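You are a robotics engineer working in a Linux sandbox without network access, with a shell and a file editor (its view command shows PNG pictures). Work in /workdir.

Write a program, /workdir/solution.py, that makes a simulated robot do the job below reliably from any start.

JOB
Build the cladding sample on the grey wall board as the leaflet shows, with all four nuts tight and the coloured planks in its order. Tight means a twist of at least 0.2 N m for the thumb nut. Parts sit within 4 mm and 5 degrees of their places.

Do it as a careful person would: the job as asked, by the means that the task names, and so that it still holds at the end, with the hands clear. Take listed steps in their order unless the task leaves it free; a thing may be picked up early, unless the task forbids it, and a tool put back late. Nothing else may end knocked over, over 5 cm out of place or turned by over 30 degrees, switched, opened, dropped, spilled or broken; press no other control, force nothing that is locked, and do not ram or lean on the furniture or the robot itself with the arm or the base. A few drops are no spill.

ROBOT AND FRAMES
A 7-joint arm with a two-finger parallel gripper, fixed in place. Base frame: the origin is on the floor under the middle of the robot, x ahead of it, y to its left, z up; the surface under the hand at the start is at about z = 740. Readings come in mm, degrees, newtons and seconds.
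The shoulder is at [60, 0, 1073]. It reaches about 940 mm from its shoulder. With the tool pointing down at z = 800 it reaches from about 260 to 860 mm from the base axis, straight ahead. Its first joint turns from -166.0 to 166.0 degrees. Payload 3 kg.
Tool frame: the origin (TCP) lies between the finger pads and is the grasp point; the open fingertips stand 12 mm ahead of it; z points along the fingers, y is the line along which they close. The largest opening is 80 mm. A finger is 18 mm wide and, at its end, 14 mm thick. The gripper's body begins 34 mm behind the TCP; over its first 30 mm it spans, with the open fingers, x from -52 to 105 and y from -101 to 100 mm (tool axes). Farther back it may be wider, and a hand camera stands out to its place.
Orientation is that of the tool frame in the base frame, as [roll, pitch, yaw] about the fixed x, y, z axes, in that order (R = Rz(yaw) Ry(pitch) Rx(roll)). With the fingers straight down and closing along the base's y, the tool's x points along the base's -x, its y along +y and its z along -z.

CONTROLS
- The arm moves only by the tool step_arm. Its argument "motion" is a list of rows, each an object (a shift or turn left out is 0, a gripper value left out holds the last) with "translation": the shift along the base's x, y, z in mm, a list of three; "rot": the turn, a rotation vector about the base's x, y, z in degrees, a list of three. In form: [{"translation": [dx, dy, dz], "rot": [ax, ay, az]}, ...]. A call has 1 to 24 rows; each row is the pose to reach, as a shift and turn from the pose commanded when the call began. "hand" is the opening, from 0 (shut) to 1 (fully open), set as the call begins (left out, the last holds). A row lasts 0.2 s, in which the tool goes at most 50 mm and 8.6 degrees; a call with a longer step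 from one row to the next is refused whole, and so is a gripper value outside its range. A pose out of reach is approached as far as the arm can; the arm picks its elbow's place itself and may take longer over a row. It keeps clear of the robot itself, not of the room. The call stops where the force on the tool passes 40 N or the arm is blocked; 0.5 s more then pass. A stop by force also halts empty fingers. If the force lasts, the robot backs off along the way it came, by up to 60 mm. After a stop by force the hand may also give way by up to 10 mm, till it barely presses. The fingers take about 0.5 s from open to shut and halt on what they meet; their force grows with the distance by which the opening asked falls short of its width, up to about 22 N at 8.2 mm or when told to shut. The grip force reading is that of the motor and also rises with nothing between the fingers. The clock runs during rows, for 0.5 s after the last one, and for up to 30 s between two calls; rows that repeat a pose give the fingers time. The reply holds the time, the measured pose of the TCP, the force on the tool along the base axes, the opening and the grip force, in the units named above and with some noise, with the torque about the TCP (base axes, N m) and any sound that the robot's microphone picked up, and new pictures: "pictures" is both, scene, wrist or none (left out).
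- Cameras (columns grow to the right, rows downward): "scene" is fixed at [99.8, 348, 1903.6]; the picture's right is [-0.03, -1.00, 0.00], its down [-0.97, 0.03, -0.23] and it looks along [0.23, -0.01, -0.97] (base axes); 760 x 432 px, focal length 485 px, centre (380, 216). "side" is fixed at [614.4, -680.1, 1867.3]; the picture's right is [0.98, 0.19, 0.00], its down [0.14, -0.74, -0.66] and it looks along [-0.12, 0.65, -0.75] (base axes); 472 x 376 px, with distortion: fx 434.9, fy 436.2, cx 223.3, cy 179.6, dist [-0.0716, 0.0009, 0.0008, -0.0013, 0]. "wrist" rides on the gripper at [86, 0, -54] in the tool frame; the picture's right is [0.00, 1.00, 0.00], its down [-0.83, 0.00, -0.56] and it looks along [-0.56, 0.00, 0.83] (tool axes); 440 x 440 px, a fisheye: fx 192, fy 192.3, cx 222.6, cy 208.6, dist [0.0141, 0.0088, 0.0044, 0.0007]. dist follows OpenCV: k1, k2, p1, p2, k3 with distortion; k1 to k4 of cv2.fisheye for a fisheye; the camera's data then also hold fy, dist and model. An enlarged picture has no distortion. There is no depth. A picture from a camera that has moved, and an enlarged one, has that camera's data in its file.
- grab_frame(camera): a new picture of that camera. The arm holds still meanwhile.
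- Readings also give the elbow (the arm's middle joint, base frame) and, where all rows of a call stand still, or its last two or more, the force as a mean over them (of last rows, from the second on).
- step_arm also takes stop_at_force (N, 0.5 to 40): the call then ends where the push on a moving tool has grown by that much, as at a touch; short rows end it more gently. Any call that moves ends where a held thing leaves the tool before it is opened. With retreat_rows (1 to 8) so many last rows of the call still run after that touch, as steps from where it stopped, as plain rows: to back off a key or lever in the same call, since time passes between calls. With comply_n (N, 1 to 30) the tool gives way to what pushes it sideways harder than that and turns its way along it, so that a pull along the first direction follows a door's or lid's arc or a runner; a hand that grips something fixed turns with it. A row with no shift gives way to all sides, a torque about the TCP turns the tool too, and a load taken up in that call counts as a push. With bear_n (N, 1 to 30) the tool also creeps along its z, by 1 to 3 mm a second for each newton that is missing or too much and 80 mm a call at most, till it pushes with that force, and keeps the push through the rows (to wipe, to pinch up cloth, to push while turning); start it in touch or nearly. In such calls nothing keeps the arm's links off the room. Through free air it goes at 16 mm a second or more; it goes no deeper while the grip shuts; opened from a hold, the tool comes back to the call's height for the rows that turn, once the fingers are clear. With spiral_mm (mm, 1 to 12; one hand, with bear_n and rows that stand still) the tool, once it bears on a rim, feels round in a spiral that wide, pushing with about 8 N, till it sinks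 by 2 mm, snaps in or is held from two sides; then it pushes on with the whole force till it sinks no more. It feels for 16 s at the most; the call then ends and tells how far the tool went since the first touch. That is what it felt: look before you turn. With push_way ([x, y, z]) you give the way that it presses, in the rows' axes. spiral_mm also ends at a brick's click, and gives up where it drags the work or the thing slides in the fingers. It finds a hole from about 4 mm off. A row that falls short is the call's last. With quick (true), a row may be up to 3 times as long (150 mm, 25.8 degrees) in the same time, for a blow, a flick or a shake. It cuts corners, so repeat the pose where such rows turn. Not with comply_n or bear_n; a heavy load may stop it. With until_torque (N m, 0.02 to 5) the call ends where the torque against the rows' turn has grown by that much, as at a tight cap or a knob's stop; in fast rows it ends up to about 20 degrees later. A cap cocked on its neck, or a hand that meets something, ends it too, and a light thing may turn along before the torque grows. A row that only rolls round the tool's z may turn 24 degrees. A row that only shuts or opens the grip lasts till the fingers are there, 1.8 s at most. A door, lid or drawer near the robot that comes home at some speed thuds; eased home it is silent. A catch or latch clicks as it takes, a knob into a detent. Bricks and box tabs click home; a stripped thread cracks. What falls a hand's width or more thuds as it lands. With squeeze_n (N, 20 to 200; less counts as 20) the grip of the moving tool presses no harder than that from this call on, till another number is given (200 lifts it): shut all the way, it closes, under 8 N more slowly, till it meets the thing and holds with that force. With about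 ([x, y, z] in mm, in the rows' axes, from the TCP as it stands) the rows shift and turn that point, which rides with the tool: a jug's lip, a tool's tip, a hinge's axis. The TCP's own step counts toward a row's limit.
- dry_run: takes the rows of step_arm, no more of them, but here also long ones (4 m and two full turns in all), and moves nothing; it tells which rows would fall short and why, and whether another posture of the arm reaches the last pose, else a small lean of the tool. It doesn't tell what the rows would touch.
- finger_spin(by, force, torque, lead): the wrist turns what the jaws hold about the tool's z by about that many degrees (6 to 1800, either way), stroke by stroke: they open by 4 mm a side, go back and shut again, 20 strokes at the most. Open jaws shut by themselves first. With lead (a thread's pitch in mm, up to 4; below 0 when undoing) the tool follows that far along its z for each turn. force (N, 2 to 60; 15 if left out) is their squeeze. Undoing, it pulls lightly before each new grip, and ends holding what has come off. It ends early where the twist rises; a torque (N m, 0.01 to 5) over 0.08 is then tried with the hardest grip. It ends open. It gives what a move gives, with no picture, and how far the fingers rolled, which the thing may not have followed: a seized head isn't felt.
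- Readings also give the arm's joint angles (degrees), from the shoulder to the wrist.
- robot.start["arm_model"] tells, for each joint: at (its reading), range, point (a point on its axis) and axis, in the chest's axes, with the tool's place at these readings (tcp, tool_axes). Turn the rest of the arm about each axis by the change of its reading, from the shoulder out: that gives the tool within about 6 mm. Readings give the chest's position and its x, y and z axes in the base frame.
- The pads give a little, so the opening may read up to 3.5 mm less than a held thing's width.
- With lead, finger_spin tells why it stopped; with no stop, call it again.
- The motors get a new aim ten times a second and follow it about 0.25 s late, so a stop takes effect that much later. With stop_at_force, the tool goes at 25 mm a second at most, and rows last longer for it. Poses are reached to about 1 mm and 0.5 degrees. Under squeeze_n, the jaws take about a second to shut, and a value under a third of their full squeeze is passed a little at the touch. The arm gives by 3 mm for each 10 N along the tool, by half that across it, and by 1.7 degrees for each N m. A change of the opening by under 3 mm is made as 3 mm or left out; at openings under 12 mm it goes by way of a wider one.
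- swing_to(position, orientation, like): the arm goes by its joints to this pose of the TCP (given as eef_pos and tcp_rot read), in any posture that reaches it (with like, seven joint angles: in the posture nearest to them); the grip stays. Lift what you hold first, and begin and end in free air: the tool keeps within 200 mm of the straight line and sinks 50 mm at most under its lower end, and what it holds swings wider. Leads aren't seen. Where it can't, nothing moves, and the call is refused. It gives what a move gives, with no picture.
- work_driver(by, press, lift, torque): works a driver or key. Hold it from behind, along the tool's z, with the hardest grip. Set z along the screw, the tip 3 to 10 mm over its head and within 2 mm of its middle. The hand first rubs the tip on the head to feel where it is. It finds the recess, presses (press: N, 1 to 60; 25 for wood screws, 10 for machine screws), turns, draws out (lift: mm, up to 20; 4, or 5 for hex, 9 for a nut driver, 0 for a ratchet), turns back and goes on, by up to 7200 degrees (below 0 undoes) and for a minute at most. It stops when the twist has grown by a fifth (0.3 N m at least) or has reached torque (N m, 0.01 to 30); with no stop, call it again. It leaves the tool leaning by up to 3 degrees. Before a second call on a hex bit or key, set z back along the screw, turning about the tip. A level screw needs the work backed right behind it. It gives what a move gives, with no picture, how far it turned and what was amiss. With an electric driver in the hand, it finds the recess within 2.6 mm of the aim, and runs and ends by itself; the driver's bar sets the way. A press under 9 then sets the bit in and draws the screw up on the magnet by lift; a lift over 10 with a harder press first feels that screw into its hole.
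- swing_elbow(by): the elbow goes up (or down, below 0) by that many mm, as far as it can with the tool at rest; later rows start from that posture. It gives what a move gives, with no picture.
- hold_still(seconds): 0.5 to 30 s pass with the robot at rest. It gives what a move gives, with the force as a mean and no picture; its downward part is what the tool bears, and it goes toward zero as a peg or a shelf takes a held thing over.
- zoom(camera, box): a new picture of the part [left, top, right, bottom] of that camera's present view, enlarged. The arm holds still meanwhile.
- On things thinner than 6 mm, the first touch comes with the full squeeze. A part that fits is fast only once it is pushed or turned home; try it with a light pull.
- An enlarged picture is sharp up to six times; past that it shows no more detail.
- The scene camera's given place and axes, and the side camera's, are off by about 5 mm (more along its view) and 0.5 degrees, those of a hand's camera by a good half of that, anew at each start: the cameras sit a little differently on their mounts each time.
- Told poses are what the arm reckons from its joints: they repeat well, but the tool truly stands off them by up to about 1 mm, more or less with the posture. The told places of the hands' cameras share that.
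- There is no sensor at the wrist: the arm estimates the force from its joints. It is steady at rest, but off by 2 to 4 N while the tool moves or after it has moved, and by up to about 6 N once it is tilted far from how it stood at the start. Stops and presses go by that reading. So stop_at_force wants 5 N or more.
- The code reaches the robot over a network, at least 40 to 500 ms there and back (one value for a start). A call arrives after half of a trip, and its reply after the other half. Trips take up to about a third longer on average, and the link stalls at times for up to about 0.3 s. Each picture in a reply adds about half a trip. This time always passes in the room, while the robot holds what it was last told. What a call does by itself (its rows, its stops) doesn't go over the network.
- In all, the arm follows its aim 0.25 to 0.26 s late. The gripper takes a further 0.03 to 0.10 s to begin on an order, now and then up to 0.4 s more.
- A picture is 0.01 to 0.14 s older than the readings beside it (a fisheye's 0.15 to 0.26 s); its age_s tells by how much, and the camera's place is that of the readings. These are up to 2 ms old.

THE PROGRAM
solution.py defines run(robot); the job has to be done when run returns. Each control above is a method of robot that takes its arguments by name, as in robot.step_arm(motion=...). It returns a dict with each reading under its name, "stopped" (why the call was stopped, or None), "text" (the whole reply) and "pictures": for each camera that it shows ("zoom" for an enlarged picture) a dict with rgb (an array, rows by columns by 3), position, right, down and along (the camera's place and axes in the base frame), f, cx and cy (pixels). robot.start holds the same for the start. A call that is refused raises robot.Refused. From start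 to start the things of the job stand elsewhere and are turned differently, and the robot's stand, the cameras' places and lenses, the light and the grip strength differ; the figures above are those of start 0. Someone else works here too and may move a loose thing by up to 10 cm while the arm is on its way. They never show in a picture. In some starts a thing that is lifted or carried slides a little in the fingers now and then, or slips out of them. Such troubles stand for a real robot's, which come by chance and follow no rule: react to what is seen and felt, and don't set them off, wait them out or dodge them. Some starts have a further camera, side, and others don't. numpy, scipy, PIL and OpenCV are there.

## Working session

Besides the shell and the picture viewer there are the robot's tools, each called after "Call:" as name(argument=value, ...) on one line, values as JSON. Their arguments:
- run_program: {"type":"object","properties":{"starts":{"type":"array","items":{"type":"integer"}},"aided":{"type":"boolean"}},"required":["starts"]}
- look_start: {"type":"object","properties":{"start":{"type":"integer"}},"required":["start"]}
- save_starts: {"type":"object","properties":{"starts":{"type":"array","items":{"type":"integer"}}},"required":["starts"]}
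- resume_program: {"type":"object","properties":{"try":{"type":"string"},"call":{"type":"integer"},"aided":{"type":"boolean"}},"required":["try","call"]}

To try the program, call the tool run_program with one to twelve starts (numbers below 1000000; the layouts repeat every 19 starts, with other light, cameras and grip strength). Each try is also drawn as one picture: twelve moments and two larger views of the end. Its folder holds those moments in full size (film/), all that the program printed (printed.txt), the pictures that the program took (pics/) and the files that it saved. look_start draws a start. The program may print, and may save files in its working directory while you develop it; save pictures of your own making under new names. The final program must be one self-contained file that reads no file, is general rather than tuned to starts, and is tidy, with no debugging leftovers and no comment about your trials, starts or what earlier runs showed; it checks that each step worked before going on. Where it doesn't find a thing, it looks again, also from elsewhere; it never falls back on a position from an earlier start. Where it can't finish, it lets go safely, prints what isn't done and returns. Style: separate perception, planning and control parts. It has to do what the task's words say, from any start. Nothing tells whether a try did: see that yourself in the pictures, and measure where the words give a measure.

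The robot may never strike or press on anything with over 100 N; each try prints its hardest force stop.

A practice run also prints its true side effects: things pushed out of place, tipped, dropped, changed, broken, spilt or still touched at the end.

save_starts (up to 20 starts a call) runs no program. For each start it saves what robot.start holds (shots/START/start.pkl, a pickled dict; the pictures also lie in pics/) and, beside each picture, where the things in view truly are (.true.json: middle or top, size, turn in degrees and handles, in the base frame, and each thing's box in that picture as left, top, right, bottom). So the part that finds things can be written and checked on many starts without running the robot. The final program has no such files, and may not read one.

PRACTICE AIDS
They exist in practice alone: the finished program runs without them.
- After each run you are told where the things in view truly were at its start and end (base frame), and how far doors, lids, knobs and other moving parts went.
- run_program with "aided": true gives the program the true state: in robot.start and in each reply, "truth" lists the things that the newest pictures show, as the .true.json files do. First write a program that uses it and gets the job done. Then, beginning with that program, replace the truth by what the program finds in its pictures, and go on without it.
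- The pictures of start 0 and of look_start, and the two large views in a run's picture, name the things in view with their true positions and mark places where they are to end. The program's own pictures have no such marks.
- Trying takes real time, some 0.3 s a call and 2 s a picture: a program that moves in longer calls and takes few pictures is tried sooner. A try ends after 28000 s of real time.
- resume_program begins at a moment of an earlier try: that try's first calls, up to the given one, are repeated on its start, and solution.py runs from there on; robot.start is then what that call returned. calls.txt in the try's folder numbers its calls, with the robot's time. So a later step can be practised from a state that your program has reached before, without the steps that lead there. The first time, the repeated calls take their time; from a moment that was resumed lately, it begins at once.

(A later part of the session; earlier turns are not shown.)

```bash
cd /workdir; cat src/20_views.py src/25_finding.py
```

```text
# ======================================================================================
# Perception: pictures, and fitting a shape's edges to them
# ======================================================================================

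EDGE_BINS = 8


def told_camera(picture):
    """The camera's pose as the robot tells it."""
    axes = np.column_stack([picture['right'], picture['down'], picture['along']])
    left, _, right = np.linalg.svd(axes)
    pose = shift(*picture['position'])
    pose[:3, :3] = left @ right
    return pose


class Lens:
    """Maps points in a camera's frame to pixels."""

    def __init__(self, picture):
        self.focal = np.array([picture['f'], picture.get('fy', picture['f'])], float)
        self.centre = np.array([picture['cx'], picture['cy']], float) - 0.5
        self.dist = picture.get('dist')
        self.fisheye = picture.get('model') == 'fisheye'
        self.size = np.array(picture['rgb'].shape[1::-1])

    def pixels(self, points):
        side, depth = points[..., :2], points[..., 2:]
        if self.fisheye:
            radius = np.maximum(np.linalg.norm(side, axis=-1, keepdims=True), 1e-9)
            angle = np.arctan2(radius, depth)
            side = side / radius * angle * np.polyval([*self.dist[::-1], 1.0], angle ** 2)
        else:
            side = side / np.maximum(depth, 1e-3)
            if self.dist is not None:
                square = np.minimum((side ** 2).sum(-1, keepdims=True), 2.0)
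                side = side * (1.0 + self.dist[0] * square + self.dist[1] * square ** 2)
        return self.centre + self.focal * side

    def rays(self, pixels):
        """Directions in the camera's frame for pixels of a fisheye."""
        side = (pixels - self.centre) / self.focal
        angle = bent = np.minimum(np.linalg.norm(side, axis=-1, keepdims=True), 1.25)
        for _ in range(4):
            angle = bent / np.polyval([*self.dist[::-1], 1.0], angle ** 2)
        return np.concatenate([unit(side) * np.sin(angle), np.cos(angle)], axis=-1)

    def covers(self, pixels, border=0.0):
        inside = ((pixels >= border) & (pixels <= self.size - 1 - border)).all(-1)
        if self.fisheye:
            inside &= np.linalg.norm(pixels - self.centre, axis=-1) < 0.48 * self.size[0] - border
        return inside


class View:
    """A picture with its camera's pose. Screens are (pose, blocks) that hide what is behind."""

    def __init__(self, picture, camera, screens=(), tool=None):
        self.rgb = np.asarray(picture['rgb'])
        self.lens = Lens(picture)
        self.camera = camera
        self.screens = list(screens)
        self.tool = tool
        self._responses = {}

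    @property
    def eye(self):
        return self.camera[:3, 3]

    def without_screens(self):
        view = copy.copy(self)
        view.screens = []
        return view

    def project(self, points):
        return self.lens.pixels((points - self.eye) @ self.camera[:3, :3])

    def scale(self, point):
        """Pixels per mm at this point, across the line of sight."""
        across = unit(np.cross(point - self.eye, self.camera[:3, 1]))
        return float(np.linalg.norm(self.project(point + across) - self.project(point)))

    def sees(self, points, screens=(), border=3.0):
        seen = self.lens.covers(self.project(points), border)
        for pose, blocks in [*self.screens, *screens]:
            back = inverse(pose)
            seen[seen] = ~blocks_hide(blocks, transform(back, points[seen]),
                                      transform(back, self.eye), grow=0.3)
        return seen

    def normals(self, points, tangents):
        """Pixels of the edge points, and the edges' normals there."""
        pixels = self.project(points)
        along = unit(self.project(points + 0.05 * tangents) - pixels)
        return pixels, along[:, ::-1] * (-1.0, 1.0)

    @cached_property
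    def levels(self):
        return cv2.GaussianBlur(self.rgb.astype(np.float32), (0, 0), 0.7)

    def sample(self, image, pixels):
        pixels = pixels.astype(np.float32)
        return cv2.remap(image, pixels[..., 0], pixels[..., 1], cv2.INTER_LINEAR,
                         borderMode=cv2.BORDER_REPLICATE)

    def response(self, reach):
        """For each edge direction, how clearly such an edge lies within reach pixels."""
        if reach not in self._responses:
            smooth = 90.0 * np.log(cv2.GaussianBlur(self.levels, (0, 0), 0.8) + 25.0)
            gx = cv2.Sobel(smooth, cv2.CV_32F, 1, 0) / 8
            gy = cv2.Sobel(smooth, cv2.CV_32F, 0, 1) / 8
            plain, skew = (gx * gx - gy * gy).sum(2), 2 * (gx * gy).sum(2)
            size = np.hypot(plain, skew) + 1e-6
            strength = size / (size + 9.0)
            kernel = cv2.getStructuringElement(cv2.MORPH_ELLIPSE, (2 * reach + 1,) * 2)
            maps = []
            for angle in np.arange(EDGE_BINS) * 2 * np.pi / EDGE_BINS:
                aligned = np.maximum((plain * np.cos(angle) + skew * np.sin(angle)) / size, 0)
                spread = cv2.dilate((strength * aligned ** 3).astype(np.float32), kernel)
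                maps.append(cv2.GaussianBlur(spread, (0, 0), 0.4 + 0.5 * reach))
            self._responses[reach] = np.stack(maps)
        return self._responses[reach]

    def find_edges(self, pixels, normals, reach):
        """For each pixel, the offset along its normal to the best edge, and a weight."""
        steps = np.arange(-reach - 1.0, reach + 1.01, 0.5)
        line = pixels[:, None] + normals[:, None] * steps[:, None]
        along = normals[:, None, ::-1] * (1.0, -1.0)
        profile = sum(self.sample(self.levels, line + k * along) for k in (-1.5, 0, 1.5)) / 3
        slope = np.linalg.norm(profile[:, 2:] - profile[:, :-2], axis=2)
        slope *= 90.0 / (profile.mean((1, 2))[:, None] + 25.0)
        before, here, after = slope[:, :-2], slope[:, 1:-1], slope[:, 2:]
        steps = steps[2:-2]
        merit = np.where((here >= before) & (here >= after), here, 0.0)
        merit = merit * np.exp(-(steps / reach) ** 2)
        best = np.arange(len(pixels)), merit.argmax(1)
        bend = np.minimum(before[best] - 2 * here[best] + after[best], -1e-6)
        offset = steps[best[1]] + 0.25 * np.clip((before[best] - after[best]) / bend, -2, 2)
        return offset, np.clip((here[best] - 2.0) / 8.0, 0.0, 1.0) * (merit[best] > 0)


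Fit = namedtuple('Fit', 'pose support count')
ON_TABLE = (20.0, 20.0, 0.0, 0.0, 0.0, 20.0)


def visible_edges(view, shape, pose, screens=(), most=None):
    """The shape's edge points and tangents (in its own frame) that the view can show."""
    points, tangents = shape.outline(transform(inverse(pose), view.eye))
    seen = view.sees(transform(pose, points), screens)
    points, tangents = points[seen], tangents[seen]
    if most and len(points) > most:
        chosen = np.linspace(0, len(points) - 1, most).astype(int)
        points, tangents = points[chosen], tangents[chosen]
    return points, tangents


def best_shift(view, shape, poses, shifts, step, screens=()):
    """Tries each pose with each shift (a grid of that step); gives the best score and pose."""
    best = (0.0, poses[0])
    width, height = view.lens.size
    for pose in poses:
        points, tangents = visible_edges(view, shape, pose, screens, most=220)
        if len(points) < 12:
            continue
        points = transform(pose, points)
        _, normals = view.normals(points, tangents @ pose[:3, :3].T)
        bins = np.round(np.arctan2(normals[:, 1], normals[:, 0]) / np.pi * EDGE_BINS).astype(int)
        response = view.response(int(np.clip(0.6 * step * view.scale(points.mean(0)), 1, 8)))
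        pixels = np.round(view.project(points + shifts[:, None])).astype(int)
        scores = response[bins % EDGE_BINS, np.clip(pixels[..., 1], 0, height - 1),
                          np.clip(pixels[..., 0], 0, width - 1)].mean(1)
        if scores.max() > best[0]:
            best = (float(scores.max()), shift(*shifts[scores.argmax()]) @ pose)
    return best


def grid(span, step, first=(1, 0, 0), second=(0, 1, 0)):
    """Shifts on a square grid spanned by two directions."""
    values = np.arange(-int(span / step), int(span / step) + 1) * step
    return np.array([a * np.asarray(first) + b * np.asarray(second)
                     for a in values for b in values], float)


def edge_targets(view, shape, pose, reach, screens=()):
    """Pairs the shape's edge points with the edges found near them in the picture."""
    points, tangents = visible_edges(view, shape, pose, screens, most=900)
    if not len(points):
        return points, np.zeros((0, 2)), np.zeros((0, 2)), np.zeros(0)
    pixels, normals = view.normals(transform(pose, points), tangents @ pose[:3, :3].T)
    offsets, weights = view.find_edges(pixels, normals, reach)
    return points, pixels + normals * offsets[:, None], normals, weights


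def fit_pose(views, shape, pose, freedom=ON_TABLE, frame=None, screens=(), slack=1.5):
    """Refines a pose that is right to within slack mm. The freedom gives, for the three shifts
    and turns along the frame's axes (the base's if left out), how far each may plausibly go."""
    pivot = moved_to(np.eye(4) if frame is None else frame, transform(pose, shape.middle))
    free = np.flatnonzero(freedom)
    spread = np.array(freedom, float)[free]

    def posed(values):
        full = np.zeros(6)
        full[free] = values
        return pivot @ nudge(full) @ inverse(pivot) @ pose

    def misses(values, targets):
        placed = posed(values)
        return [((view.project(transform(placed, points)) - pixels) * normals).sum(1)
                for view, (points, pixels, normals, _) in zip(views, targets)]

    def residuals(values, targets):
        weighted = [miss * target[3] for miss, target in zip(misses(values, targets), targets)]
        return np.concatenate(weighted + [values / spread])

    values = np.zeros(len(free))
    widest = np.clip(slack * max(view.scale(pivot[:3, 3]) for view in views), 2.5, 12.0)
    for reach in np.geomspace(widest, 2.5, 4):
        targets = [edge_targets(view, shape, posed(values), reach, screens) for view in views]
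        values = least_squares(residuals, values, args=(targets,), loss='cauchy',
                               f_scale=reach / 4, max_nfev=12).x
    near = np.abs(np.concatenate(misses(values, targets))) < 1.5
    weights = np.concatenate([target[3] for target in targets])
    support = float(np.mean(near & (weights > 0.15))) if len(near) else 0.0
    return Fit(posed(values), support, len(near))


def calibrate_camera(views, board):
    """From views of the board with the hand turned different ways: the correction to the hand
    camera's pose (in its own frame), and the board's pose. The views are corrected too."""
    cameras = [view.camera for view in views]
    spread = np.array([4.0, 4.0, 4.0, 0.6, 0.6, 0.6, 20.0, 20.0, 5.0])

    def apply(values):
        for view, camera in zip(views, cameras):
            view.camera = camera @ nudge(values[:6])
        return board @ flat(values[6], values[7], 0.0, values[8])

    def residuals(values, targets):
        placed = apply(values)
        return np.concatenate([
            ((view.project(transform(placed, points)) - pixels) * normals).sum(1) * weights
            for view, (points, pixels, normals, weights) in zip(views, targets)] + [values / spread])

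    values = np.zeros(9)
    for reach in (None, 5.0, 3.0, 2.5):
        placed = apply(values)
        if reach is None:
            guesses = [fit_pose([view], BOARD, locate_near(view, BOARD, placed, 12.0, 2.0)).pose
                       for view in views]
        else:
            guesses = [placed] * len(views)
        targets = [edge_targets(view, BOARD, guess, reach or 2.5)
                   for view, guess in zip(views, guesses)]
        values = least_squares(residuals, values, args=(targets,), loss='cauchy',
                               f_scale=(reach or 8.0) / 4, max_nfev=30).x
    return nudge(values[:6]), apply(values)


def locate_fingers(view, opening):
    """Where the fingers truly are, as a pose in the frame of the tool as it is told."""
    marks, bare = FingerMarks(opening), view.without_screens()
    shifts = grid(3.6, 0.3, view.tool[:3, 1], view.camera[:3, 1])
    guess = best_shift(bare, marks, [view.tool], shifts, 0.3)[1]
    fit = fit_pose([bare], marks, guess, (2, 2, 1, 0, 0, 1), view.tool, slack=1.0)
    return Fit(inverse(view.tool) @ fit.pose, fit.support, fit.count)


def locate_near(view, shape, pose, span, swing, screens=()):
    """The best match for a shape lying within span mm and swing degrees of the pose."""
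    step = max(1.0, span / 8)
    middle = transform(pose, shape.middle)
    count = int(np.ceil(np.radians(swing) * shape.radius / (1.5 * step)))
    poses = [flat(*middle, yaw) @ shift(*-middle) @ pose
             for yaw in np.linspace(-swing, swing, 2 * count + 1)]
    return best_shift(view, shape, poses, grid(span, step), step, screens)[1]


def locate_in_hand(view, held):
    """Where the held part sits in the tool frame, after it may have slid or swung between the
    fingers."""
    shape, tool = held.kind.shape, view.tool
    swings = np.linspace(-30.0, 30.0, 2 * int(shape.radius / 7.0) + 1)
    poses = [tool @ shift(z=5.0) @ turn('y', swing) @ shift(z=-5.0) @ held.pose for swing in swings]
    slid = best_shift(view, shape, poses, grid(14.0, 2.0, tool[:3, 0], tool[:3, 2]), 2.0)[1]
    fits = [fit_pose([view], shape, guess, (3.0, 0.5, 3.0, 0.5, 5.0, 0.5), tool, slack=2.0)
            for guess in (tool @ held.pose, slid)]
    fit = fits[fits[1].support > fits[0].support + 0.03]
    return fit._replace(pose=inverse(tool) @ fit.pose)


# ======================================================================================
# Perception: colours, and finding things on the table
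# ======================================================================================

# Log ratios of red and of blue to green, against the grey of the hand.
TINTS = {'table': (0.20, -0.14), 'grey': (0.0, 0.0), 'blue': (-0.50, 0.52),
         'green': (-0.34, -0.18), 'red': (0.78, -0.15), 'yellow': (0.15, -0.56)}
LEAST_MATCH = 0.5
PALM_PATCH = grid(10.0, 2.0, (0, 3, 0), (0, 0, 0.5)) + (30.0, 0.0, -52.0)


def tint_and_light(levels):
    logs = np.log(levels + 8.0)
    return logs[..., [0, 2]] - logs[..., 1:2], logs.mean(-1)


def soft_step(values):
    return 0.5 + 0.5 * np.tanh(values)


class Overhead:
    """A whole wrist picture, sorted by paint and laid out on a grid as if seen from straight
    above. A layer of it shows rightly what lies at that layer's height over the table."""

    def __init__(self, view, screens=(), cell=2.0, centre=None, radius=None):
        self.view, self.screens, self.cell = view, list(screens), cell
        self.centre = view.eye if centre is None else centre
        self.radius = radius or 1.35 * (view.eye[2] - TABLE_Z)
        steps = np.arange(-self.radius - 130.0, self.radius + 131.0, cell)
        x, y = np.meshgrid(self.centre[0] + steps, self.centre[1] + steps, indexing='ij')
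        self.points = np.dstack([x, y, np.full_like(x, TABLE_Z)])
        self.paints = self._sort_paints()
        self._pixels, self._layers = {}, {}

    def _open_pixels(self):
        """Where the picture shows the table's plane, not hidden by any screen."""
        view = self.view
        pixels = np.dstack(np.meshgrid(*(np.arange(1.5, size, 4.0) for size in view.lens.size)))
        rays = view.lens.rays(pixels).reshape(-1, 3) @ view.camera[:3, :3].T
        ends = view.eye + rays * (TABLE_Z - view.eye[2]) / np.minimum(rays[:, 2:], -0.05)
        seen = (view.sees(ends, self.screens) & (rays[:, 2] < -0.3)).reshape(pixels.shape[:2])
        seen &= view.lens.covers(pixels, 4.0)
        return cv2.resize(seen.astype(np.float32), view.rgb.shape[1::-1]) > 0.9

    def _sort_paints(self):
        view, seen = self.view, self._open_pixels()
        tint, light = tint_and_light(view.levels)
        tint -= np.median(view.sample(tint, view.project(transform(view.tool, PALM_PATCH))[None])[0], 0)
        misses = np.stack([np.linalg.norm(tint - wanted, axis=2) for wanted in TINTS.values()])
        tablelike = seen & (misses[0] < 0.1)
        if tablelike.any():
            misses[0] = np.linalg.norm(tint - np.median(tint[tablelike], axis=0), axis=2)
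        shares = np.exp(-(misses - misses.min(0)) / 0.04)
        paints = dict(zip(TINTS, shares / shares.sum(0)))
        paints['sure table'] = seen & (misses[0] < 0.08)
        light -= np.median(light[paints['sure table'] if paints['sure table'].any() else seen])
        bright = soft_step((light - 0.58) / 0.12)
        paints.update(white=paints['grey'] * bright, black=paints['grey'] * (1.0 - bright), seen=1.0,
                      brass=np.maximum(paints['yellow'], soft_step((light - 0.9) / 0.12)))
        return {name: (share * seen).astype(np.float32) for name, share in paints.items()}

    def layer(self, paint, height=0.0):
        height = 4.0 * round(height / 4.0)
        if height not in self._pixels:
            self._pixels[height] = self.view.project(self.points + height * UP)
        if (paint, height) not in self._layers:
            self._layers[paint, height] = self.view.sample(self.paints[paint], self._pixels[height])
        return self._layers[paint, height]

    def share(self, paint, points):
        """How much of these points shows the paint."""
        return float(self.view.sample(self.paints[paint], self.view.project(points)[None]).mean())

    def is_near(self, points):
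        return np.linalg.norm((points - self.centre)[..., :2], axis=-1) < self.radius

    def matches(self, paint, stencil, table, stride, yaws):
        """Places on the table where the stencil may fit the paint, with score and yaw for each."""
        on_table = table.holds(self.points)
        levels, level_of = np.unique(4.0 * np.round(stencil.inside[:, 2] / 4.0), return_inverse=True)
        layers = [self.layer(paint, level) for level in levels]
        shown = (ndimage.uniform_filter(layers[0], 7) > 0.3) & on_table & self.is_near(self.points)
        places = stride * np.argwhere(shown[::stride, ::stride])
        stack = np.stack(layers + [np.minimum(self.layer(paint), layers[-1])]) * on_table
        points = np.vstack([stencil.inside, stencil.around])
        border = int(np.linalg.norm(points, axis=1).max() / self.cell) + 2
        stack = np.pad(stack, ((0, 0), (border, border), (border, border)))
        strides = np.array([stack.shape[2], 1])
        starts = (places + border) @ strides
        planes = np.r_[level_of, np.full(len(stencil.around), len(levels))] * stack[0].size
        weights = np.r_[np.full(len(stencil.inside), 1.0 / len(stencil.inside)),
                        np.full(len(stencil.around), -1.0 / len(stencil.around))].astype(np.float32)
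        offsets = [np.round(transform(turn('z', yaw), points)[:, :2] / self.cell).astype(int)
                   @ strides + planes for yaw in yaws]
        scores = np.array([stack.take(starts[:, None] + offset) @ weights for offset in offsets])
        return self.points[tuple(places.T)], scores.max(0), yaws[scores.argmax(0)]


Stencil = namedtuple('Stencil', 'rest inside around')


def make_stencil(shape, rest, most=110):
    """Points on the upper and lower faces of a shape resting on the table, and points around it."""
    rest = shift(*-transform(rest, shape.middle)[:2], -transform(rest, shape.corners)[:, 2].min()) @ rest
    cells = grid(shape.radius + 12.0, 2.0)
    heights = np.arange(1.0, transform(rest, shape.corners)[:, 2].max(), 2.0)
    filled = np.array([shape.fills(transform(inverse(rest), cells + z * UP)) for z in heights])
    covered = filled.any(0).reshape(int(np.sqrt(len(cells))), -1)
    depth = (ndimage.distance_transform_edt(covered) - ndimage.distance_transform_edt(~covered)).ravel()
    faces = heights[filled.argmax(0)], heights[::-1][filled[::-1].argmax(0)]
    inside = np.vstack([(cells + face[:, None] * UP)[depth > 1.5] for face in faces])
    shuffle = np.random.default_rng(0).permutation
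    return Stencil(rest, shuffle(inside)[:most], shuffle(cells[np.abs(depth + 3.5) < 1.0])[:most])


@functools.cache
def upright_stencil(kind):
    return make_stencil(kind.shape, np.eye(4))


def refine(view, kind, pose, span, screens=()):
    """The edge fit of a part near the pose, tried either way round if its ends differ."""
    middle = transform(pose, kind.shape.middle)
    swing = 0.0 if kind is NUTS else min(8.0, np.degrees(span / kind.shape.radius))
    poses = [pose] + [flat(*middle, 180.0) @ shift(*-middle) @ pose] * (kind.turns == 1)
    fits = [fit_pose([view], kind.shape, locate_near(view, kind.shape, guess, span, swing, screens),
                     screens=screens) for guess in poses]
    return max(fits, key=lambda fit: fit.support)


def candidates(overhead, table, kind, stencil):
    """Parts of this kind that both the colours and the edges of the picture speak for."""
    view, stride = overhead.view, 4 if kind is WALL_BOARD else 2
    span = {1: 360.0, 2: 180.0}.get(kind.turns, 0.1)
    yaws = np.arange(0.0, span, np.degrees(3.0 * stride / kind.shape.radius))
    points, scores, yaws = overhead.matches(kind.paint, stencil, table, stride, yaws)
    for _ in range(kind.count + 3):
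        if not len(scores) or scores.max() < 0.55:
            return
        index = scores.argmax()
        pose = flat(*points[index], yaws[index])
        fit = refine(view, kind, pose @ stencil.rest, 3.0 * stride, overhead.screens)
        match = float(scores[index] * fit.support)
        if match > LEAST_MATCH and overhead.share('seen', transform(pose, stencil.inside)) > 0.8:
            yield Part(kind, fit.pose, match, view.scale(points[index]))
        offsets = transform(inverse(flat(*points[index], yaws[index])), points)
        scores[(np.abs(offsets) < np.abs(stencil.around).max(0) + 6.0).all(1)] = 0.0


def find_parts(overhead, table, kinds):
    """The parts that the picture shows standing on the table; of overlapping ones the best."""
    found = []
    options = [part for kind in kinds for part in candidates(overhead, table, kind, upright_stencil(kind))]
    for part in sorted(options, key=lambda part: -part.match):
        if not any(part.overlaps(other) for other in found):
            found.append(part)
    return found


def find_leaflet(overhead, table):
    """The pose of the leaflet, which stands on the table and faces the robot."""
    across = np.linspace(-208.0, 208.0, 27)
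    sheet = transform(LEAFLET_LEAN, [(x, y, 0.0) for x in across for y in (5.0, 14.0, 60.0, 120.0)])
    around = np.array([(x, -8.0, 0.0) for x in across] + [(side * 222.0, y, 0.0) for side in (-1, 1)
                                                          for y in np.arange(0.0, 30.0, 4.0)])
    yaws = bearing(table.pose[:3, 0]) + np.arange(-45.0, 45.0, 1.5)
    points, scores, yaws = overhead.matches('white', Stencil(None, sheet, around), table, 2, yaws)
    if not len(scores) or scores.max() < 0.4:
        return None
    pose = flat(*points[scores.argmax()], yaws[scores.argmax()]) @ LEAFLET_LEAN
    return fit_pose([overhead.view], LEAFLET, pose, screens=overhead.screens).pose


def align_leaflet(view, leaflet):
    """The leaflet's pose, shifted so that its drawing from above lies where the picture has it."""
    light = tint_and_light(view.levels)[1]
    rim = np.array([(x, y, 0.0) for x in (-1, -0.3, 0.3, 1) for y in (-1, -0.3, 0.3, 1)
                    if 1 in (abs(x), abs(y))])
    slips = grid(24.0, 1.0)
    paper, board = (view.sample(light, view.project(transform(
        leaflet, slips[:, None] + DRAWING_MIDDLE + rim * (DRAWING_HALF + step)))) for step in (2.0, -3.0))
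    return leaflet @ shift(*slips[np.argmax(paper.mean(1) - board.mean(1) - board.std(1))])


def read_order(view, leaflet):
    """The planks from left to right as the leaflet's drawing from above shows them, or None."""
    patch = grid(3.0, 1.5, (1, 0, 0), (0, 4, 0)) + DRAWING_MIDDLE
    stripes = np.array([patch + (x * DRAWING_HALF[0] / 150.0, 0.0, 0.0) for x in PLANK_PLACES])
    tints, lights = tint_and_light(view.sample(view.levels, view.project(transform(leaflet, stripes))))
    redness, lights = tints[..., 0].mean(1), lights.mean(1)
    green, *plain, red = np.argsort(redness)
    black, white = sorted(plain, key=lambda place: lights[place])
    if min(np.diff(np.sort(redness))[[0, 2]]) < 0.12 or lights[white] < lights[black] + 0.6:
        return None
    places = {'white': white, 'green': green, 'red': red, 'black': black}
    return sorted(PLANKS, key=lambda kind: places[kind.paint])


@dataclass
class Table:
    """The table top: its frame has y pointing away from the robot. The walls are given by the
    directions, in that frame, of the edges at which they stand."""

    pose: np.ndarray
    half: np.ndarray
    walls: tuple = ((-1, 0), (1, 0), (0, 1))

    def holds(self, points, margin=0.0):
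        return (np.abs(transform(inverse(self.pose), points)[..., :2]) < self.half - margin).all(-1)

    def spot(self, x, y, z=0.0):
        """A point over the table, with x and y from -1 to 1 between its edges."""
        return transform(self.pose, (x * self.half[0], y * self.half[1], z))


def find_table(views, footprints=()):
    """The rectangle that the table's colour fills in these whole wrist pictures, together with
    the footprints (tables themselves) of large things that are known to stand on it."""
    overheads = [Overhead(view, cell=5.0, centre=SHOULDER, radius=1200.0) for view in views]
    votes = sum(overhead.layer('sure table') for overhead in overheads)
    looks = sum(overhead.layer('seen') for overhead in overheads)
    region = ndimage.binary_opening(ndimage.uniform_filter(votes - 0.55 * looks, 3) > 0.05,
                                    iterations=2)
    for footprint in footprints:
        region |= footprint.holds(overheads[0].points)
    labels, count = ndimage.label(ndimage.binary_dilation(region, iterations=8))
    if not count:
        return None
    region &= labels == 1 + np.argmax(ndimage.sum(region, labels, range(1, count + 1)))
    centre, size, yaw = cv2.minAreaRect(overheads[0].points[region][:, :2].astype(np.float32))
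    quarters = round(wrap(bearing(np.array(centre) - SHOULDER[:2]) - 90.0 - yaw) / 90.0)
    return Table(flat(*centre, TABLE_Z, yaw + 90.0 * quarters), np.roll(size, quarters) / 2 + 3.0)


def is_open_side(views, table, side):
    """Whether the pictures show the room beyond this end of the table, rather than a plain wall."""
    beyond = np.array([table.spot(side, y, z) for y in np.linspace(-0.9, 0.7, 40)
                       for z in (30.0, 60.0, 90.0)])
    view = min(views, key=lambda view: np.linalg.norm(view.eye - beyond.mean(0)))
    beyond = beyond[view.sees(beyond, border=8.0)]
    if len(beyond) < 60:
        return False
    lights = view.sample(tint_and_light(view.levels)[1], view.project(beyond)[None])
    return np.ptp(np.percentile(lights, (5, 95))) > 0.6
```

```bash
cd /workdir; cat src/28_bench.py src/30_paths.py src/35_moves.py src/38_seats.py
```

```text
# ======================================================================================
# Perception: what is known about the bench
# ======================================================================================


@dataclass
class Bench:
    """The table and what is on it. The poses of fitted parts are in the board's frame."""

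    table: Table
    board: np.ndarray = None
    leaflet: np.ndarray = None
    loose: list = field(default_factory=list)
    fitted: list = field(default_factory=list)

    @property
    def hub(self):
        """A point over the table with room all round, where the arm is at ease."""
        return SHOULDER + 450.0 * direction(bearing(self.table.pose[:3, 3] - SHOULDER))

    def footprints(self):
        foot = self.leaflet @ inverse(LEAFLET_LEAN) @ shift(y=50.0)
        return [Table(self.board, BOARD.blocks[0, [1, 3]]), Table(foot, np.array([210.0, 50.0]))]

    def assembly(self):
        return Group([(np.eye(4), BOARD)] + [(part.pose, part.kind.shape) for part in self.fitted])

    def fitted_solids(self):
        return [(self.board @ part.pose, part.kind.shape.hull) for part in self.fitted]

    def screens(self):
        """What hides the table from view."""
        fixed = [(self.board, BOARD.blocks), (self.leaflet, LEAFLET.hull)]
        return [solid for solid in fixed if solid[0] is not None] + self.fitted_solids()

    def obstacles(self, without=()):
        """All that is in the hand's way. The tops of table and board count as a little lower
        than they are, for the fingers must come close to them."""
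        x, y = self.table.half
        walls = {(-1, 0): (-x - 200, -x + 8, -y - 900, y), (1, 0): (x - 8, x + 200, -y - 900, y),
                 (0, 1): (-x - 900, x + 900, y - 8, y + 200)}
        room = [(-x, x, -y, y, -200, -3)] + [(*walls[side], -200, 1200) for side in self.table.walls]
        placed = [(self.table.pose, np.array(room, float))]
        if self.board is not None:
            placed.append((self.board, np.vstack([BOARD.hull[0] - (0, 0, 0, 0, 0, 3), BOARD.hull[1:]])))
        if self.leaflet is not None:
            placed.append((self.leaflet, LEAFLET.hull + (-6, 6, 0, 6, 0, 3)))
        return Boxes(placed + self.fitted_solids()
                     + [part.solid for part in self.loose if part not in without])

    def of_kind(self, kind):
        return [part for part in self.loose if part.kind is kind]

    def unfitted(self, kind):
        return kind.count - sum(part.kind is kind for part in self.fitted)

    def missing(self):
        return [kind for kind in KIT if len(self.of_kind(kind)) < self.unfitted(kind)]

    def take_in(self, view):
        """Brings the loose parts up to date with a whole wrist picture."""
        overhead = Overhead(view, self.screens())
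        self.loose = [part for part in self.loose if not _shows_gone(overhead, part)]
        seen = find_parts(overhead, self.table, [kind for kind in KIT if self.unfitted(kind)])
        for part in seen:
            rivals = [other for other in self.loose if part.overlaps(other)]
            if all(_outranks(overhead, part, rival) for rival in rivals):
                self.loose = [other for other in self.loose if other not in rivals] + [part]
        for kind in KIT:
            ranked = sorted(self.of_kind(kind), key=lambda part: -part.match - 0.2 * (part in seen))
            self.loose = [part for part in self.loose if part not in ranked[self.unfitted(kind):]]


def _body_points(part):
    stencil = upright_stencil(part.kind)
    return transform(part.pose @ inverse(stencil.rest), stencil.inside)


def _shows_gone(overhead, part):
    return overhead.is_near(part.middle) and overhead.share('table', _body_points(part)) > 0.45


def _outranks(overhead, part, rival):
    """Whether a new sighting is to replace an older one at the same place."""
    if overhead.share('table', _body_points(rival)) > overhead.share('table', _body_points(part)) + 0.08:
        return True
    return part.match * part.detail ** 0.5 > 0.85 * rival.match * rival.detail ** 0.5


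# ======================================================================================
# Planning: reach, clearance and routes
# ======================================================================================

SHOULDER = np.array([60.0, 0.0, 1073.0])
UPPER_ARM, FOREARM, FOREARM_KINK, WRIST_OFFSET, HAND_LENGTH = 326.6, 392.8, 12.1, 88.0, 207.0
TWIST_MIDDLE = 45.0
TURN_PER_ROW = 8.0
HIGHEST = 1080.0
ROOMY = 12.0


def _dot(first, second):
    return (first * second).sum(1, keepdims=True)


def _across(vectors, axes):
    return unit(vectors - _dot(vectors, axes) * axes)


def strain(poses):
    """For each tool pose, how near it takes the arm, with its elbow up, to a limit: 0 is easy,
    and above 1 is out of bounds. A nearly straight wrist cannot lean the tool sideways."""
    poses = np.reshape(poses, (-1, 4, 4))
    fingers, camera = poses[:, :3, 2], poses[:, :3, 0]
    flange = poses[:, :3, 3] - HAND_LENGTH * fingers - SHOULDER
    wrist = flange
    for _ in range(4):
        span = np.linalg.norm(wrist, axis=1, keepdims=True)
        ahead, above = unit(wrist), _across(UP[None], unit(wrist))
        cosine = (span ** 2 + FOREARM ** 2 - UPPER_ARM ** 2) / (2 * span * FOREARM)
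        forearm_dip = np.degrees(np.arccos(np.clip(cosine, -1, 1))) + FOREARM_KINK
        tool_dip = np.degrees(np.arctan2(-_dot(fingers, above), _dot(fingers, ahead)))
        dip = np.radians(np.minimum(forearm_dip, tool_dip - 20.0))
        inward = -_across(np.cos(dip) * ahead - np.sin(dip) * above, fingers)
        wrist = flange + WRIST_OFFSET * inward
    bend = tool_dip - forearm_dip
    lean = np.degrees(np.arcsin(np.abs(_dot(fingers, np.cross(ahead, above)))))
    twist = np.degrees(np.arctan2(_dot(np.cross(camera, inward), fingers), _dot(inward, camera)))
    radius = np.linalg.norm(poses[:, :2, 3] - SHOULDER[:2], axis=1, keepdims=True)
    wound = np.maximum(np.abs(wrap(twist - TWIST_MIDDLE)), np.abs(twist_of(poses) - TWIST_MIDDLE)[:, None])
    return np.max([0.0 * span, (span - 675.0) / 39.0, (300.0 - radius) / 55.0, -bend / 20.0,
                   (lean - 3.0) / (1.3 * np.maximum(bend, 0.0) + 5.0), (wound - 115.0) / 38.0], axis=0)[:, 0]


def twist_of(pose):
    """How far the hand is turned from looking straight away from the robot."""
    return wrap(tool_yaw(pose) - bearing(pose[..., :3, 3] - SHOULDER), TWIST_MIDDLE)


def between(start, end, step):
    """Poses on a straight line, turning the way round that the wrist's range allows."""
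    yaws = [bearing(pose[:3, 3] - SHOULDER) + twist_of(pose) for pose in (start, end)]
    leans = [turn('z', -yaw) @ pose for yaw, pose in zip(yaws, (start, end))]
    lean = rotation_between(*leans)
    angle = np.hypot(yaws[1] - yaws[0], np.linalg.norm(lean))
    count = int(max(1, np.ceil(distance(start, end) / step), np.ceil(angle / TURN_PER_ROW)))
    poses = []
    for part in np.arange(1, count + 1) / count:
        yaw = yaws[0] + part * (yaws[1] - yaws[0])
        axes = turn('z', yaw) @ nudge([0, 0, 0, *(part * lean)]) @ leans[0]
        poses.append(moved_to(axes, start[:3, 3] + part * (end[:3, 3] - start[:3, 3])))
    return poses


def nearest_on_path(path, pose):
    """The pose on the path that comes nearest to the given one."""
    options = []
    for start, end in zip(path, path[1:]):
        leg = np.r_[end[:3, 3] - start[:3, 3], rotation_between(start, end)]
        gone = np.r_[pose[:3, 3] - start[:3, 3], rotation_between(start, pose)]
        part = np.clip(gone @ leg / max(leg @ leg, 1e-9), 0.0, 1.0)
        axes = nudge([0, 0, 0, *(part * leg[3:])]) @ start
        options.append((np.linalg.norm(gone - part * leg),
                        moved_to(axes, start[:3, 3] + part * leg[:3])))
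    return min(options, key=lambda option: option[0])[1]



def raised(pose, height):
    return shift(z=height) @ pose


@dataclass
class Hand:
    """The hand at some opening, with the part that it holds (posed in the tool frame)."""

    opening: float
    held: Part = None

    def boxes(self, poses):
        blocks = np.vstack([HAND_BODY, finger_blocks(self.opening)])
        placed = [(pose, blocks) for pose in poses]
        if self.held:
            placed += [(pose @ self.held.pose, self.held.kind.shape.hull) for pose in poses]
        return Boxes(placed)

    def gap(self, poses, obstacles):
        return self.boxes(poses).gap(obstacles, ROOMY)


def clear_above(pose, hand, obstacles, least):
    """The lowest pose, at least so far above the given one, that has room all round."""
    poses = [raised(pose, least + more) for more in range(0, 61, 10)]
    return max(poses, key=lambda option: min(hand.gap([option], obstacles), ROOMY - 2.0))


def _drawn_toward(pose, hub, most):
    offset = (hub - pose[:3, 3]) * (1, 1, 0)
    return shift(*unit(offset) * min(most, np.linalg.norm(offset))) @ pose


def _eased(pose, height, hub, pull):
    """The pose at this height, drawn toward the hub, and upright if drawn at all."""
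    position = _drawn_toward(raised(pose, height - pose[2, 3]), hub, pull)[:3, 3]
    return tool_pose(position, tool_yaw(pose)) if pull else moved_to(pose, position)


def plan_route(start, goal, hand, obstacles, hub):
    """The corners of a low way between two tool poses that keeps clear, or None."""
    needed = min(hand.gap([start, goal], obstacles), ROOMY) - 1.0
    allowed = max(1.0, strain([start, goal]).max() + 0.05)
    pulls = itertools.product((0, 130, 260, 600), repeat=2)
    detours = sorted(itertools.product((0, 15, 30, 50, 80, 120, 170, 230), pulls),
                     key=lambda detour: detour[0] + 0.15 * sum(detour[1]))
    routes = [[start, goal]]
    for rise, (out, back) in detours:
        height = min(max(start[2, 3], goal[2, 3]) + rise, HIGHEST + 10.0)
        stops = (start, 0), (start, out), (goal, back), (goal, 0)
        routes.append([start] + [_eased(pose, height, hub, pull) for pose, pull in stops] + [goal])
    for corners in routes:
        poses = [pose for a, b in zip(corners, corners[1:]) for pose in between(a, b, 22.0)]
        if strain(poses).max() <= allowed and hand.gap(poses, obstacles) >= needed:
            return [b for a, b in zip(corners, corners[1:])
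                    if distance(a, b) + angle_between(a, b) > 0.01] or [goal]
    return None


def vantage(pose, hand, obstacles, hub):
    """The pose itself, or the nearest toward the hub that the hand can take at ease."""
    poses = [_drawn_toward(pose, hub, pull) for pull in range(0, 700, 20)]
    return next((option for option, load in zip(poses, strain(poses))
                 if load < 0.7 and hand.gap([option], obstacles) >= ROOMY), poses[-1])


# ======================================================================================
# Planning: how to take hold of a part, and where to take it
# ======================================================================================

TILTS = {0: 0.0, 12: 0.6, -12: 0.9, 24: 2.0, -23: 2.4, 33: 3.0, -32: 3.6, 42: 4.5}
PRESS_TILTS = (0, 12, 22, 30, 37)
TIGHTEST = 1.5
NUT_OPENING = 32.0

# A grip's tool pose is in the base frame; the play is the room beside each open finger.
Grip = namedtuple('Grip', 'tool width play cost')
# A move takes a part to a target pose: a seat on the board, or (seat None) a spot on the table.
Move = namedtuple('Move', 'part grip target seat cost')
# A drag bears on a part with the shut fingers, in the grip's tool pose, and slides it along.
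Drag = namedtuple('Drag', 'part grip slide cost')


def grips_on(part):
    """Grips with a level closing line, none reaching below the part, regardless of its neighbours."""
    floor = transform(part.pose, part.kind.shape.corners)[:, 2].min()
    tips = block_corners(finger_blocks(0.0)[0])
    grips = []
    for point, closing, width, cost in part.kind.pinches:
        line = part.pose[:3, :3] @ direction(closing)
        for side, tilt in itertools.product((-90.0, 90.0), TILTS) if abs(line[2]) < 0.3 else ():
            tool = tool_pose(transform(part.pose, point), bearing(line) + side, tilt) @ shift(z=-5.0)
            tool = raised(tool, max(0.0, floor + 2.0 - transform(tool, tips)[:, 2].min()))
            grips.append(Grip(tool, width, None, cost + TILTS[tilt]))
    loads = strain([grip.tool for grip in grips]) if grips else []
    return [grip._replace(cost=grip.cost + 2.0 * load ** 2)
            for grip, load in zip(grips, loads) if load <= 1.0]


def way_down(tool):
    return [raised(tool, height) for height in (0.0, 12.0, 28.0, 48.0, 70.0)]


def room_for(tool, width, obstacles, widest=6.0):
    """The best play for the open fingers at this pose, and what its tightness costs."""
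    gap = Hand(width + 2 * widest).gap(way_down(tool), obstacles)
    play = float(np.clip((widest + gap) / 2, TIGHTEST, widest))
    if play < widest:
        narrower = Hand(width + 2 * play).gap(way_down(tool), obstacles)
        play, gap = (play, narrower) if narrower > gap + 0.1 else (widest, gap)
    room = min(gap, play)
    return play, (0.4 * max(0.0, 4.5 - room) ** 2 if room >= TIGHTEST else np.inf)


def free_grips(part, obstacles):
    """The grips for which the part's surroundings leave room, the best first."""
    grips, itself = [], Boxes([part.solid])
    for grip in grips_on(part):
        play, cost = room_for(grip.tool, grip.width, obstacles)
        if cost < np.inf and Boxes([(grip.tool, HAND_BODY)]).gap(itself) > 2.0:
            grips.append(grip._replace(play=play, cost=grip.cost + cost))
    return sorted(grips, key=lambda grip: grip.cost)


def turns_of(kind, pose):
    return [pose @ turn('z', 360.0 * i / kind.turns) for i in range(kind.turns)]


def travel_cost(start, goal):
    return (distance(start, goal) + 2.0 * abs(twist_of(start) - twist_of(goal))) / 600.0


def plan_direct(bench, part, seats, obstacles, tool_now=None):
    """The best move that takes the part to one of the seats in one grip, or None."""
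    options = []
    for grip, seat in itertools.product(free_grips(part, obstacles), seats):
        for target in turns_of(part.kind, bench.board @ seat):
            tool = target @ inverse(part.pose) @ grip.tool
            if part.kind is not NUTS or tool[2, 2] < -0.999:
                cost = grip.cost + 0.5 * abs(twist_of(tool)) / 180.0
                cost += 0.0 if tool_now is None else travel_cost(tool_now, grip.tool)
                options.append((Move(part, grip, target, seat, cost), tool))
    loads = strain([tool for _, tool in options]) if options else []
    ranked = sorted(((move.cost + 3.0 * load ** 2, move, tool)
                     for (move, tool), load in zip(options, loads) if load <= 0.9), key=lambda o: o[0])
    best = Move(part, None, None, None, np.inf)
    for cost, move, tool in ranked:
        if cost >= best.cost:
            break
        cost += room_for(tool, move.grip.width, obstacles, 4.5)[1]
        best = move._replace(cost=cost) if cost < best.cost else best
    return best if best.grip else None


def spots_for(bench, part, grips, obstacles, good=lambda target: True):
    """The best move that sets the part down upright on a free and good spot, or None."""
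    shape, table = part.kind.shape, bench.table
    points = transform(table.pose, grid(table.half.max(), 30.0))
    radii = np.linalg.norm((points - SHOULDER)[:, :2], axis=1)
    points = points[table.holds(points, 45.0) & (radii > 330.0) & (radii < 770.0)]
    yaws = bearing(part.pose[:3, 0]) + np.arange(0.0, 360.0, 20.0)
    targets = np.array([flat(*point, yaw) for point in points for yaw in yaws])
    efforts = (np.linalg.norm(targets[:, :3, 3] - part.pose[:3, 3], axis=1) / 150.0
               + np.tile(np.abs(wrap(yaws - yaws[0])), len(points)) / 120.0)
    tools = np.array([targets @ (inverse(part.pose) @ grip.tool) for grip in grips[:6]])
    loads = strain(tools).reshape(len(tools), -1) if len(tools) else np.zeros((0, len(targets)))
    costs = efforts + 3.0 * loads ** 2 + np.array([grip.cost for grip in grips[:6]])[:, None]
    costs[loads > 0.9] = np.inf
    refused, tests = set(), 0
    for index in np.argsort(costs, axis=None)[:4000]:
        which, spot = np.unravel_index(index, costs.shape)
        if costs[which, spot] == np.inf or tests > 40:
            break
        if spot in refused:
            continue
        grip, target = grips[which], targets[spot]
        if (not table.holds(transform(target, shape.corners), 20.0).all()
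                or Boxes([(raised(target, 30.0), shape.hull - (0, 0, 0, 0, 30, 0))]).gap(obstacles) < 2.9
                or Boxes([(raised(target, 8.0), shape.hull + (-24, 24, -24, 24, 0, 0))]).gap(obstacles) < 0):
            refused.add(spot)
        elif room_for(tools[which, spot], grip.width, obstacles, 4.5)[1] < 1.0:
            tests += 1
            if good(target):
                return Move(part, grip, target, None, costs[which, spot])
            refused.add(spot)
    return None


def plan_regrip(bench, part, seats):
    """A move to a spot on the table from where the part can go straight to a seat."""
    obstacles = bench.obstacles(without=[part])

    def good(target):
        move = plan_direct(bench, Part(part.kind, target), seats, obstacles)
        return move is not None and move.cost < 5.0

    return spots_for(bench, part, free_grips(part, obstacles), obstacles, good)


def presses_on(part, obstacles):
    """Poses, as grips of no width, in which the shut fingertips bear on the part; the best first.
    Each comes with the point that it bears on."""
    tips = np.vstack([block_corners(block) for block in finger_blocks(0.0)[[0, 4]]])
    away, options = bearing(part.middle - SHOULDER), []
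    for tilt, aside, roll in itertools.product(PRESS_TILTS, (0, -25, 25), range(0, 360, 30)):
        axes = turn('z', away + aside) @ turn('y', 180.0 - tilt) @ turn('z', roll - aside)
        corners = transform(axes, tips)
        lowest = corners[corners[:, 2] < corners[:, 2].min() + 1.0].mean(0)
        for point in transform(part.pose, np.reshape(part.kind.presses, (-1, 3))):
            cost = tilt / 30.0 + abs(axes[2, 1]) * 3.0 + np.linalg.norm(point - part.middle) / 60.0
            options.append((Grip(moved_to(axes, point - lowest), 0.0, 0.0, cost), point))
    loads = strain([press.tool for press, _ in options]) if options else []
    options = [(press._replace(cost=press.cost + 3.0 * load ** 2), point)
               for (press, point), load in zip(options, loads) if load <= 1.0]
    hand, itself = Hand(0.0), Boxes([part.solid])
    clear = ((press, point) for press, point in sorted(options, key=lambda option: option[0].cost)
             if hand.gap(way_down(raised(press.tool, 5.0)), itself) > 4.0
             and hand.gap(way_down(press.tool), obstacles) > 5.0)
    return list(itertools.islice(clear, 25))


def along(pose, slide):
    return [shift(*part * slide) @ pose for part in np.linspace(0.0, 1.0, 9)]


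def stays_upright(part, point, slide):
    """Whether the part slides rather than tips over when it is dragged by this point."""
    centre = point + (point[2] - TABLE_Z) * (0.7 * unit(slide) - UP) + 3.0 * UP
    return blocks_hold(part.kind.shape.hull - (-3, 3, -3, 3, 0, 0),
                       transform(inverse(part.pose), [centre]))[0]


def plan_drag(bench, part, obstacles):
    """The best drag that takes the part to where it can be gripped, or None."""
    presses, shape = presses_on(part, obstacles), part.kind.shape
    needed = min(Boxes([(raised(part.pose, 5.0), shape.hull)]).gap(obstacles), 8.0) - 0.5
    best = Drag(part, None, None, np.inf)
    for length, heading in itertools.product((35, 60, 90, 125, 170), range(0, 360, 15)) if presses else ():
        slide = length * direction(heading)
        swept = [(raised(pose, 5.0), shape.hull) for pose in along(part.pose, slide)]
        moved = Part(part.kind, shift(*slide) @ part.pose)
        effort = length / 70.0
        if (effort >= best.cost or Boxes(swept).gap(obstacles) < needed
                or not bench.table.holds(transform(moved.pose, shape.corners), 10.0).all()):
            continue
        grips = free_grips(moved, obstacles)
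        for press, point in presses if grips else ():
            cost, tools = effort + grips[0].cost + press.cost, along(press.tool, slide)
            if cost >= best.cost:
                break
            if (stays_upright(part, point, slide) and strain(tools).max() <= 1.0
                    and Hand(0.0).gap(tools + way_down(tools[-1]), obstacles) > 5.0):
                best = Drag(part, press, slide, cost)
    return best if best.grip else None


def spaces_wanted(bench, part):
    """The spaces that the ways of getting at the part would take up if it had no neighbours."""
    fixed = bench.obstacles(without=bench.loose)
    for grip in free_grips(part, fixed)[:8]:
        yield Hand(grip.width + 2 * grip.play).boxes(way_down(grip.tool))
    drag = plan_drag(bench, part, fixed)
    if drag:
        tools = along(drag.grip.tool, drag.slide)
        held = Part(part.kind, inverse(tools[0]) @ part.pose)
        yield Hand(FULL_OPENING, held).boxes(way_down(tools[0]) + tools + way_down(tools[-1]))


def plan_clearing(bench, part):
    """A move that takes away a neighbour which keeps the hand from the part."""
    for space in spaces_wanted(bench, part):
        for other in bench.loose:
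            if other is part or space.gap(Boxes([other.solid])) > 8.0:
                continue
            obstacles = bench.obstacles(without=[other])
            move = spots_for(bench, other, free_grips(other, obstacles), obstacles,
                             lambda target: space.gap(Boxes([(target, other.kind.shape.hull)])) > 12.0)
            move = move or plan_drag(bench, other, obstacles)
            if move:
                return move
    return None


def plan_move(bench, kind, seats, tool_now):
    """The next move or drag toward getting a part of this kind onto one of the seats, or None."""
    parts = sorted(bench.of_kind(kind), key=lambda part: np.linalg.norm(part.middle - bench.hub))
    around = {part: bench.obstacles(without=[part]) for part in parts}
    direct = [plan_direct(bench, part, seats, around[part], tool_now) for part in parts]
    best = min(filter(None, direct), key=lambda move: move.cost, default=None)
    if best and best.cost < 7.0:
        return best
    regrips = (plan_regrip(bench, part, seats) for part in parts)
    drags = (plan_drag(bench, part, around[part]) for part in parts)
    clearings = (plan_clearing(bench, part) for part in parts)
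    return next(filter(None, itertools.chain(regrips, [best], drags, clearings)), None)


def plan_strokes(axis, obstacles):
    """The yaws, from first to last, between which the hand can best turn a nut clockwise."""
    yaws = bearing(axis - SHOULDER) + np.arange(160.0, -71.0, -10.0)
    tools = [tool_pose(axis, yaw) for yaw in yaws]
    free = [load <= 0.9 and Hand(NUT_OPENING).gap([tool], obstacles) > 2.0
            for tool, load in zip(tools, strain(tools))]
    runs, count = ndimage.label(free)
    if not count:
        return None
    longest = yaws[runs == 1 + np.argmax(np.bincount(runs)[1:])]
    spare = max(0.0, longest[0] - longest[-1] - 180.0) / 2
    return longest[0] - spare, longest[-1] + spare


# ======================================================================================
# Planning: where the parts belong
# ======================================================================================

NUT_SEAT_Z = 14.0


def _spanning(first, second, height):
    """The pose midway between two points, with its x running from the first to the second."""
    return flat(*((first + second) / 2)[:2], height, bearing(second - first))


def _fitted_points(bench, kind, point):
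    return [transform(part.pose, point) for part in bench.fitted if part.kind is kind]


def all_seats(bench, kind, order):
    """The seats for a kind of part in the board's frame, true to the parts that carry it."""
    if kind is PADS:
        return [flat(i * STUD_X, j * 89.0, 0.0, 90.0 - j * 90.0) for i, j in CORNERS]
    if kind is BRACKETS:
        return [flat(i * STUD_X, j * 75.5, 10.0, 90.0 - j * 90.0) for i, j in CORNERS]
    if kind is NUTS:
        return [shift(i * STUD_X, j * STUD_Y, STUD_HEIGHT) for i, j in CORNERS]
    if kind is SLABS:
        return [np.eye(4)]
    if kind is RAILS:
        pins = sorted(_fitted_points(bench, BRACKETS, (0.0, -30.5, 40.0)), key=lambda pin: pin[0])
        return [_spanning(*(pin for pin in pins if side * pin[1] > 0), 50.0) for side in (-1, 1)]
    rails = sorted(_fitted_points(bench, RAILS, (0.0, 0.0, 0.0)), key=lambda middle: middle[1])
    return [shift(x=PLANK_PLACES[order.index(kind)]) @ _spanning(*rails, 60.0)]


def open_seats(bench, kind, order):
    return [seat for seat in all_seats(bench, kind, order)
            if not any(part.kind is kind and distance(part.pose, seat) < 25.0 for part in bench.fitted)]
```

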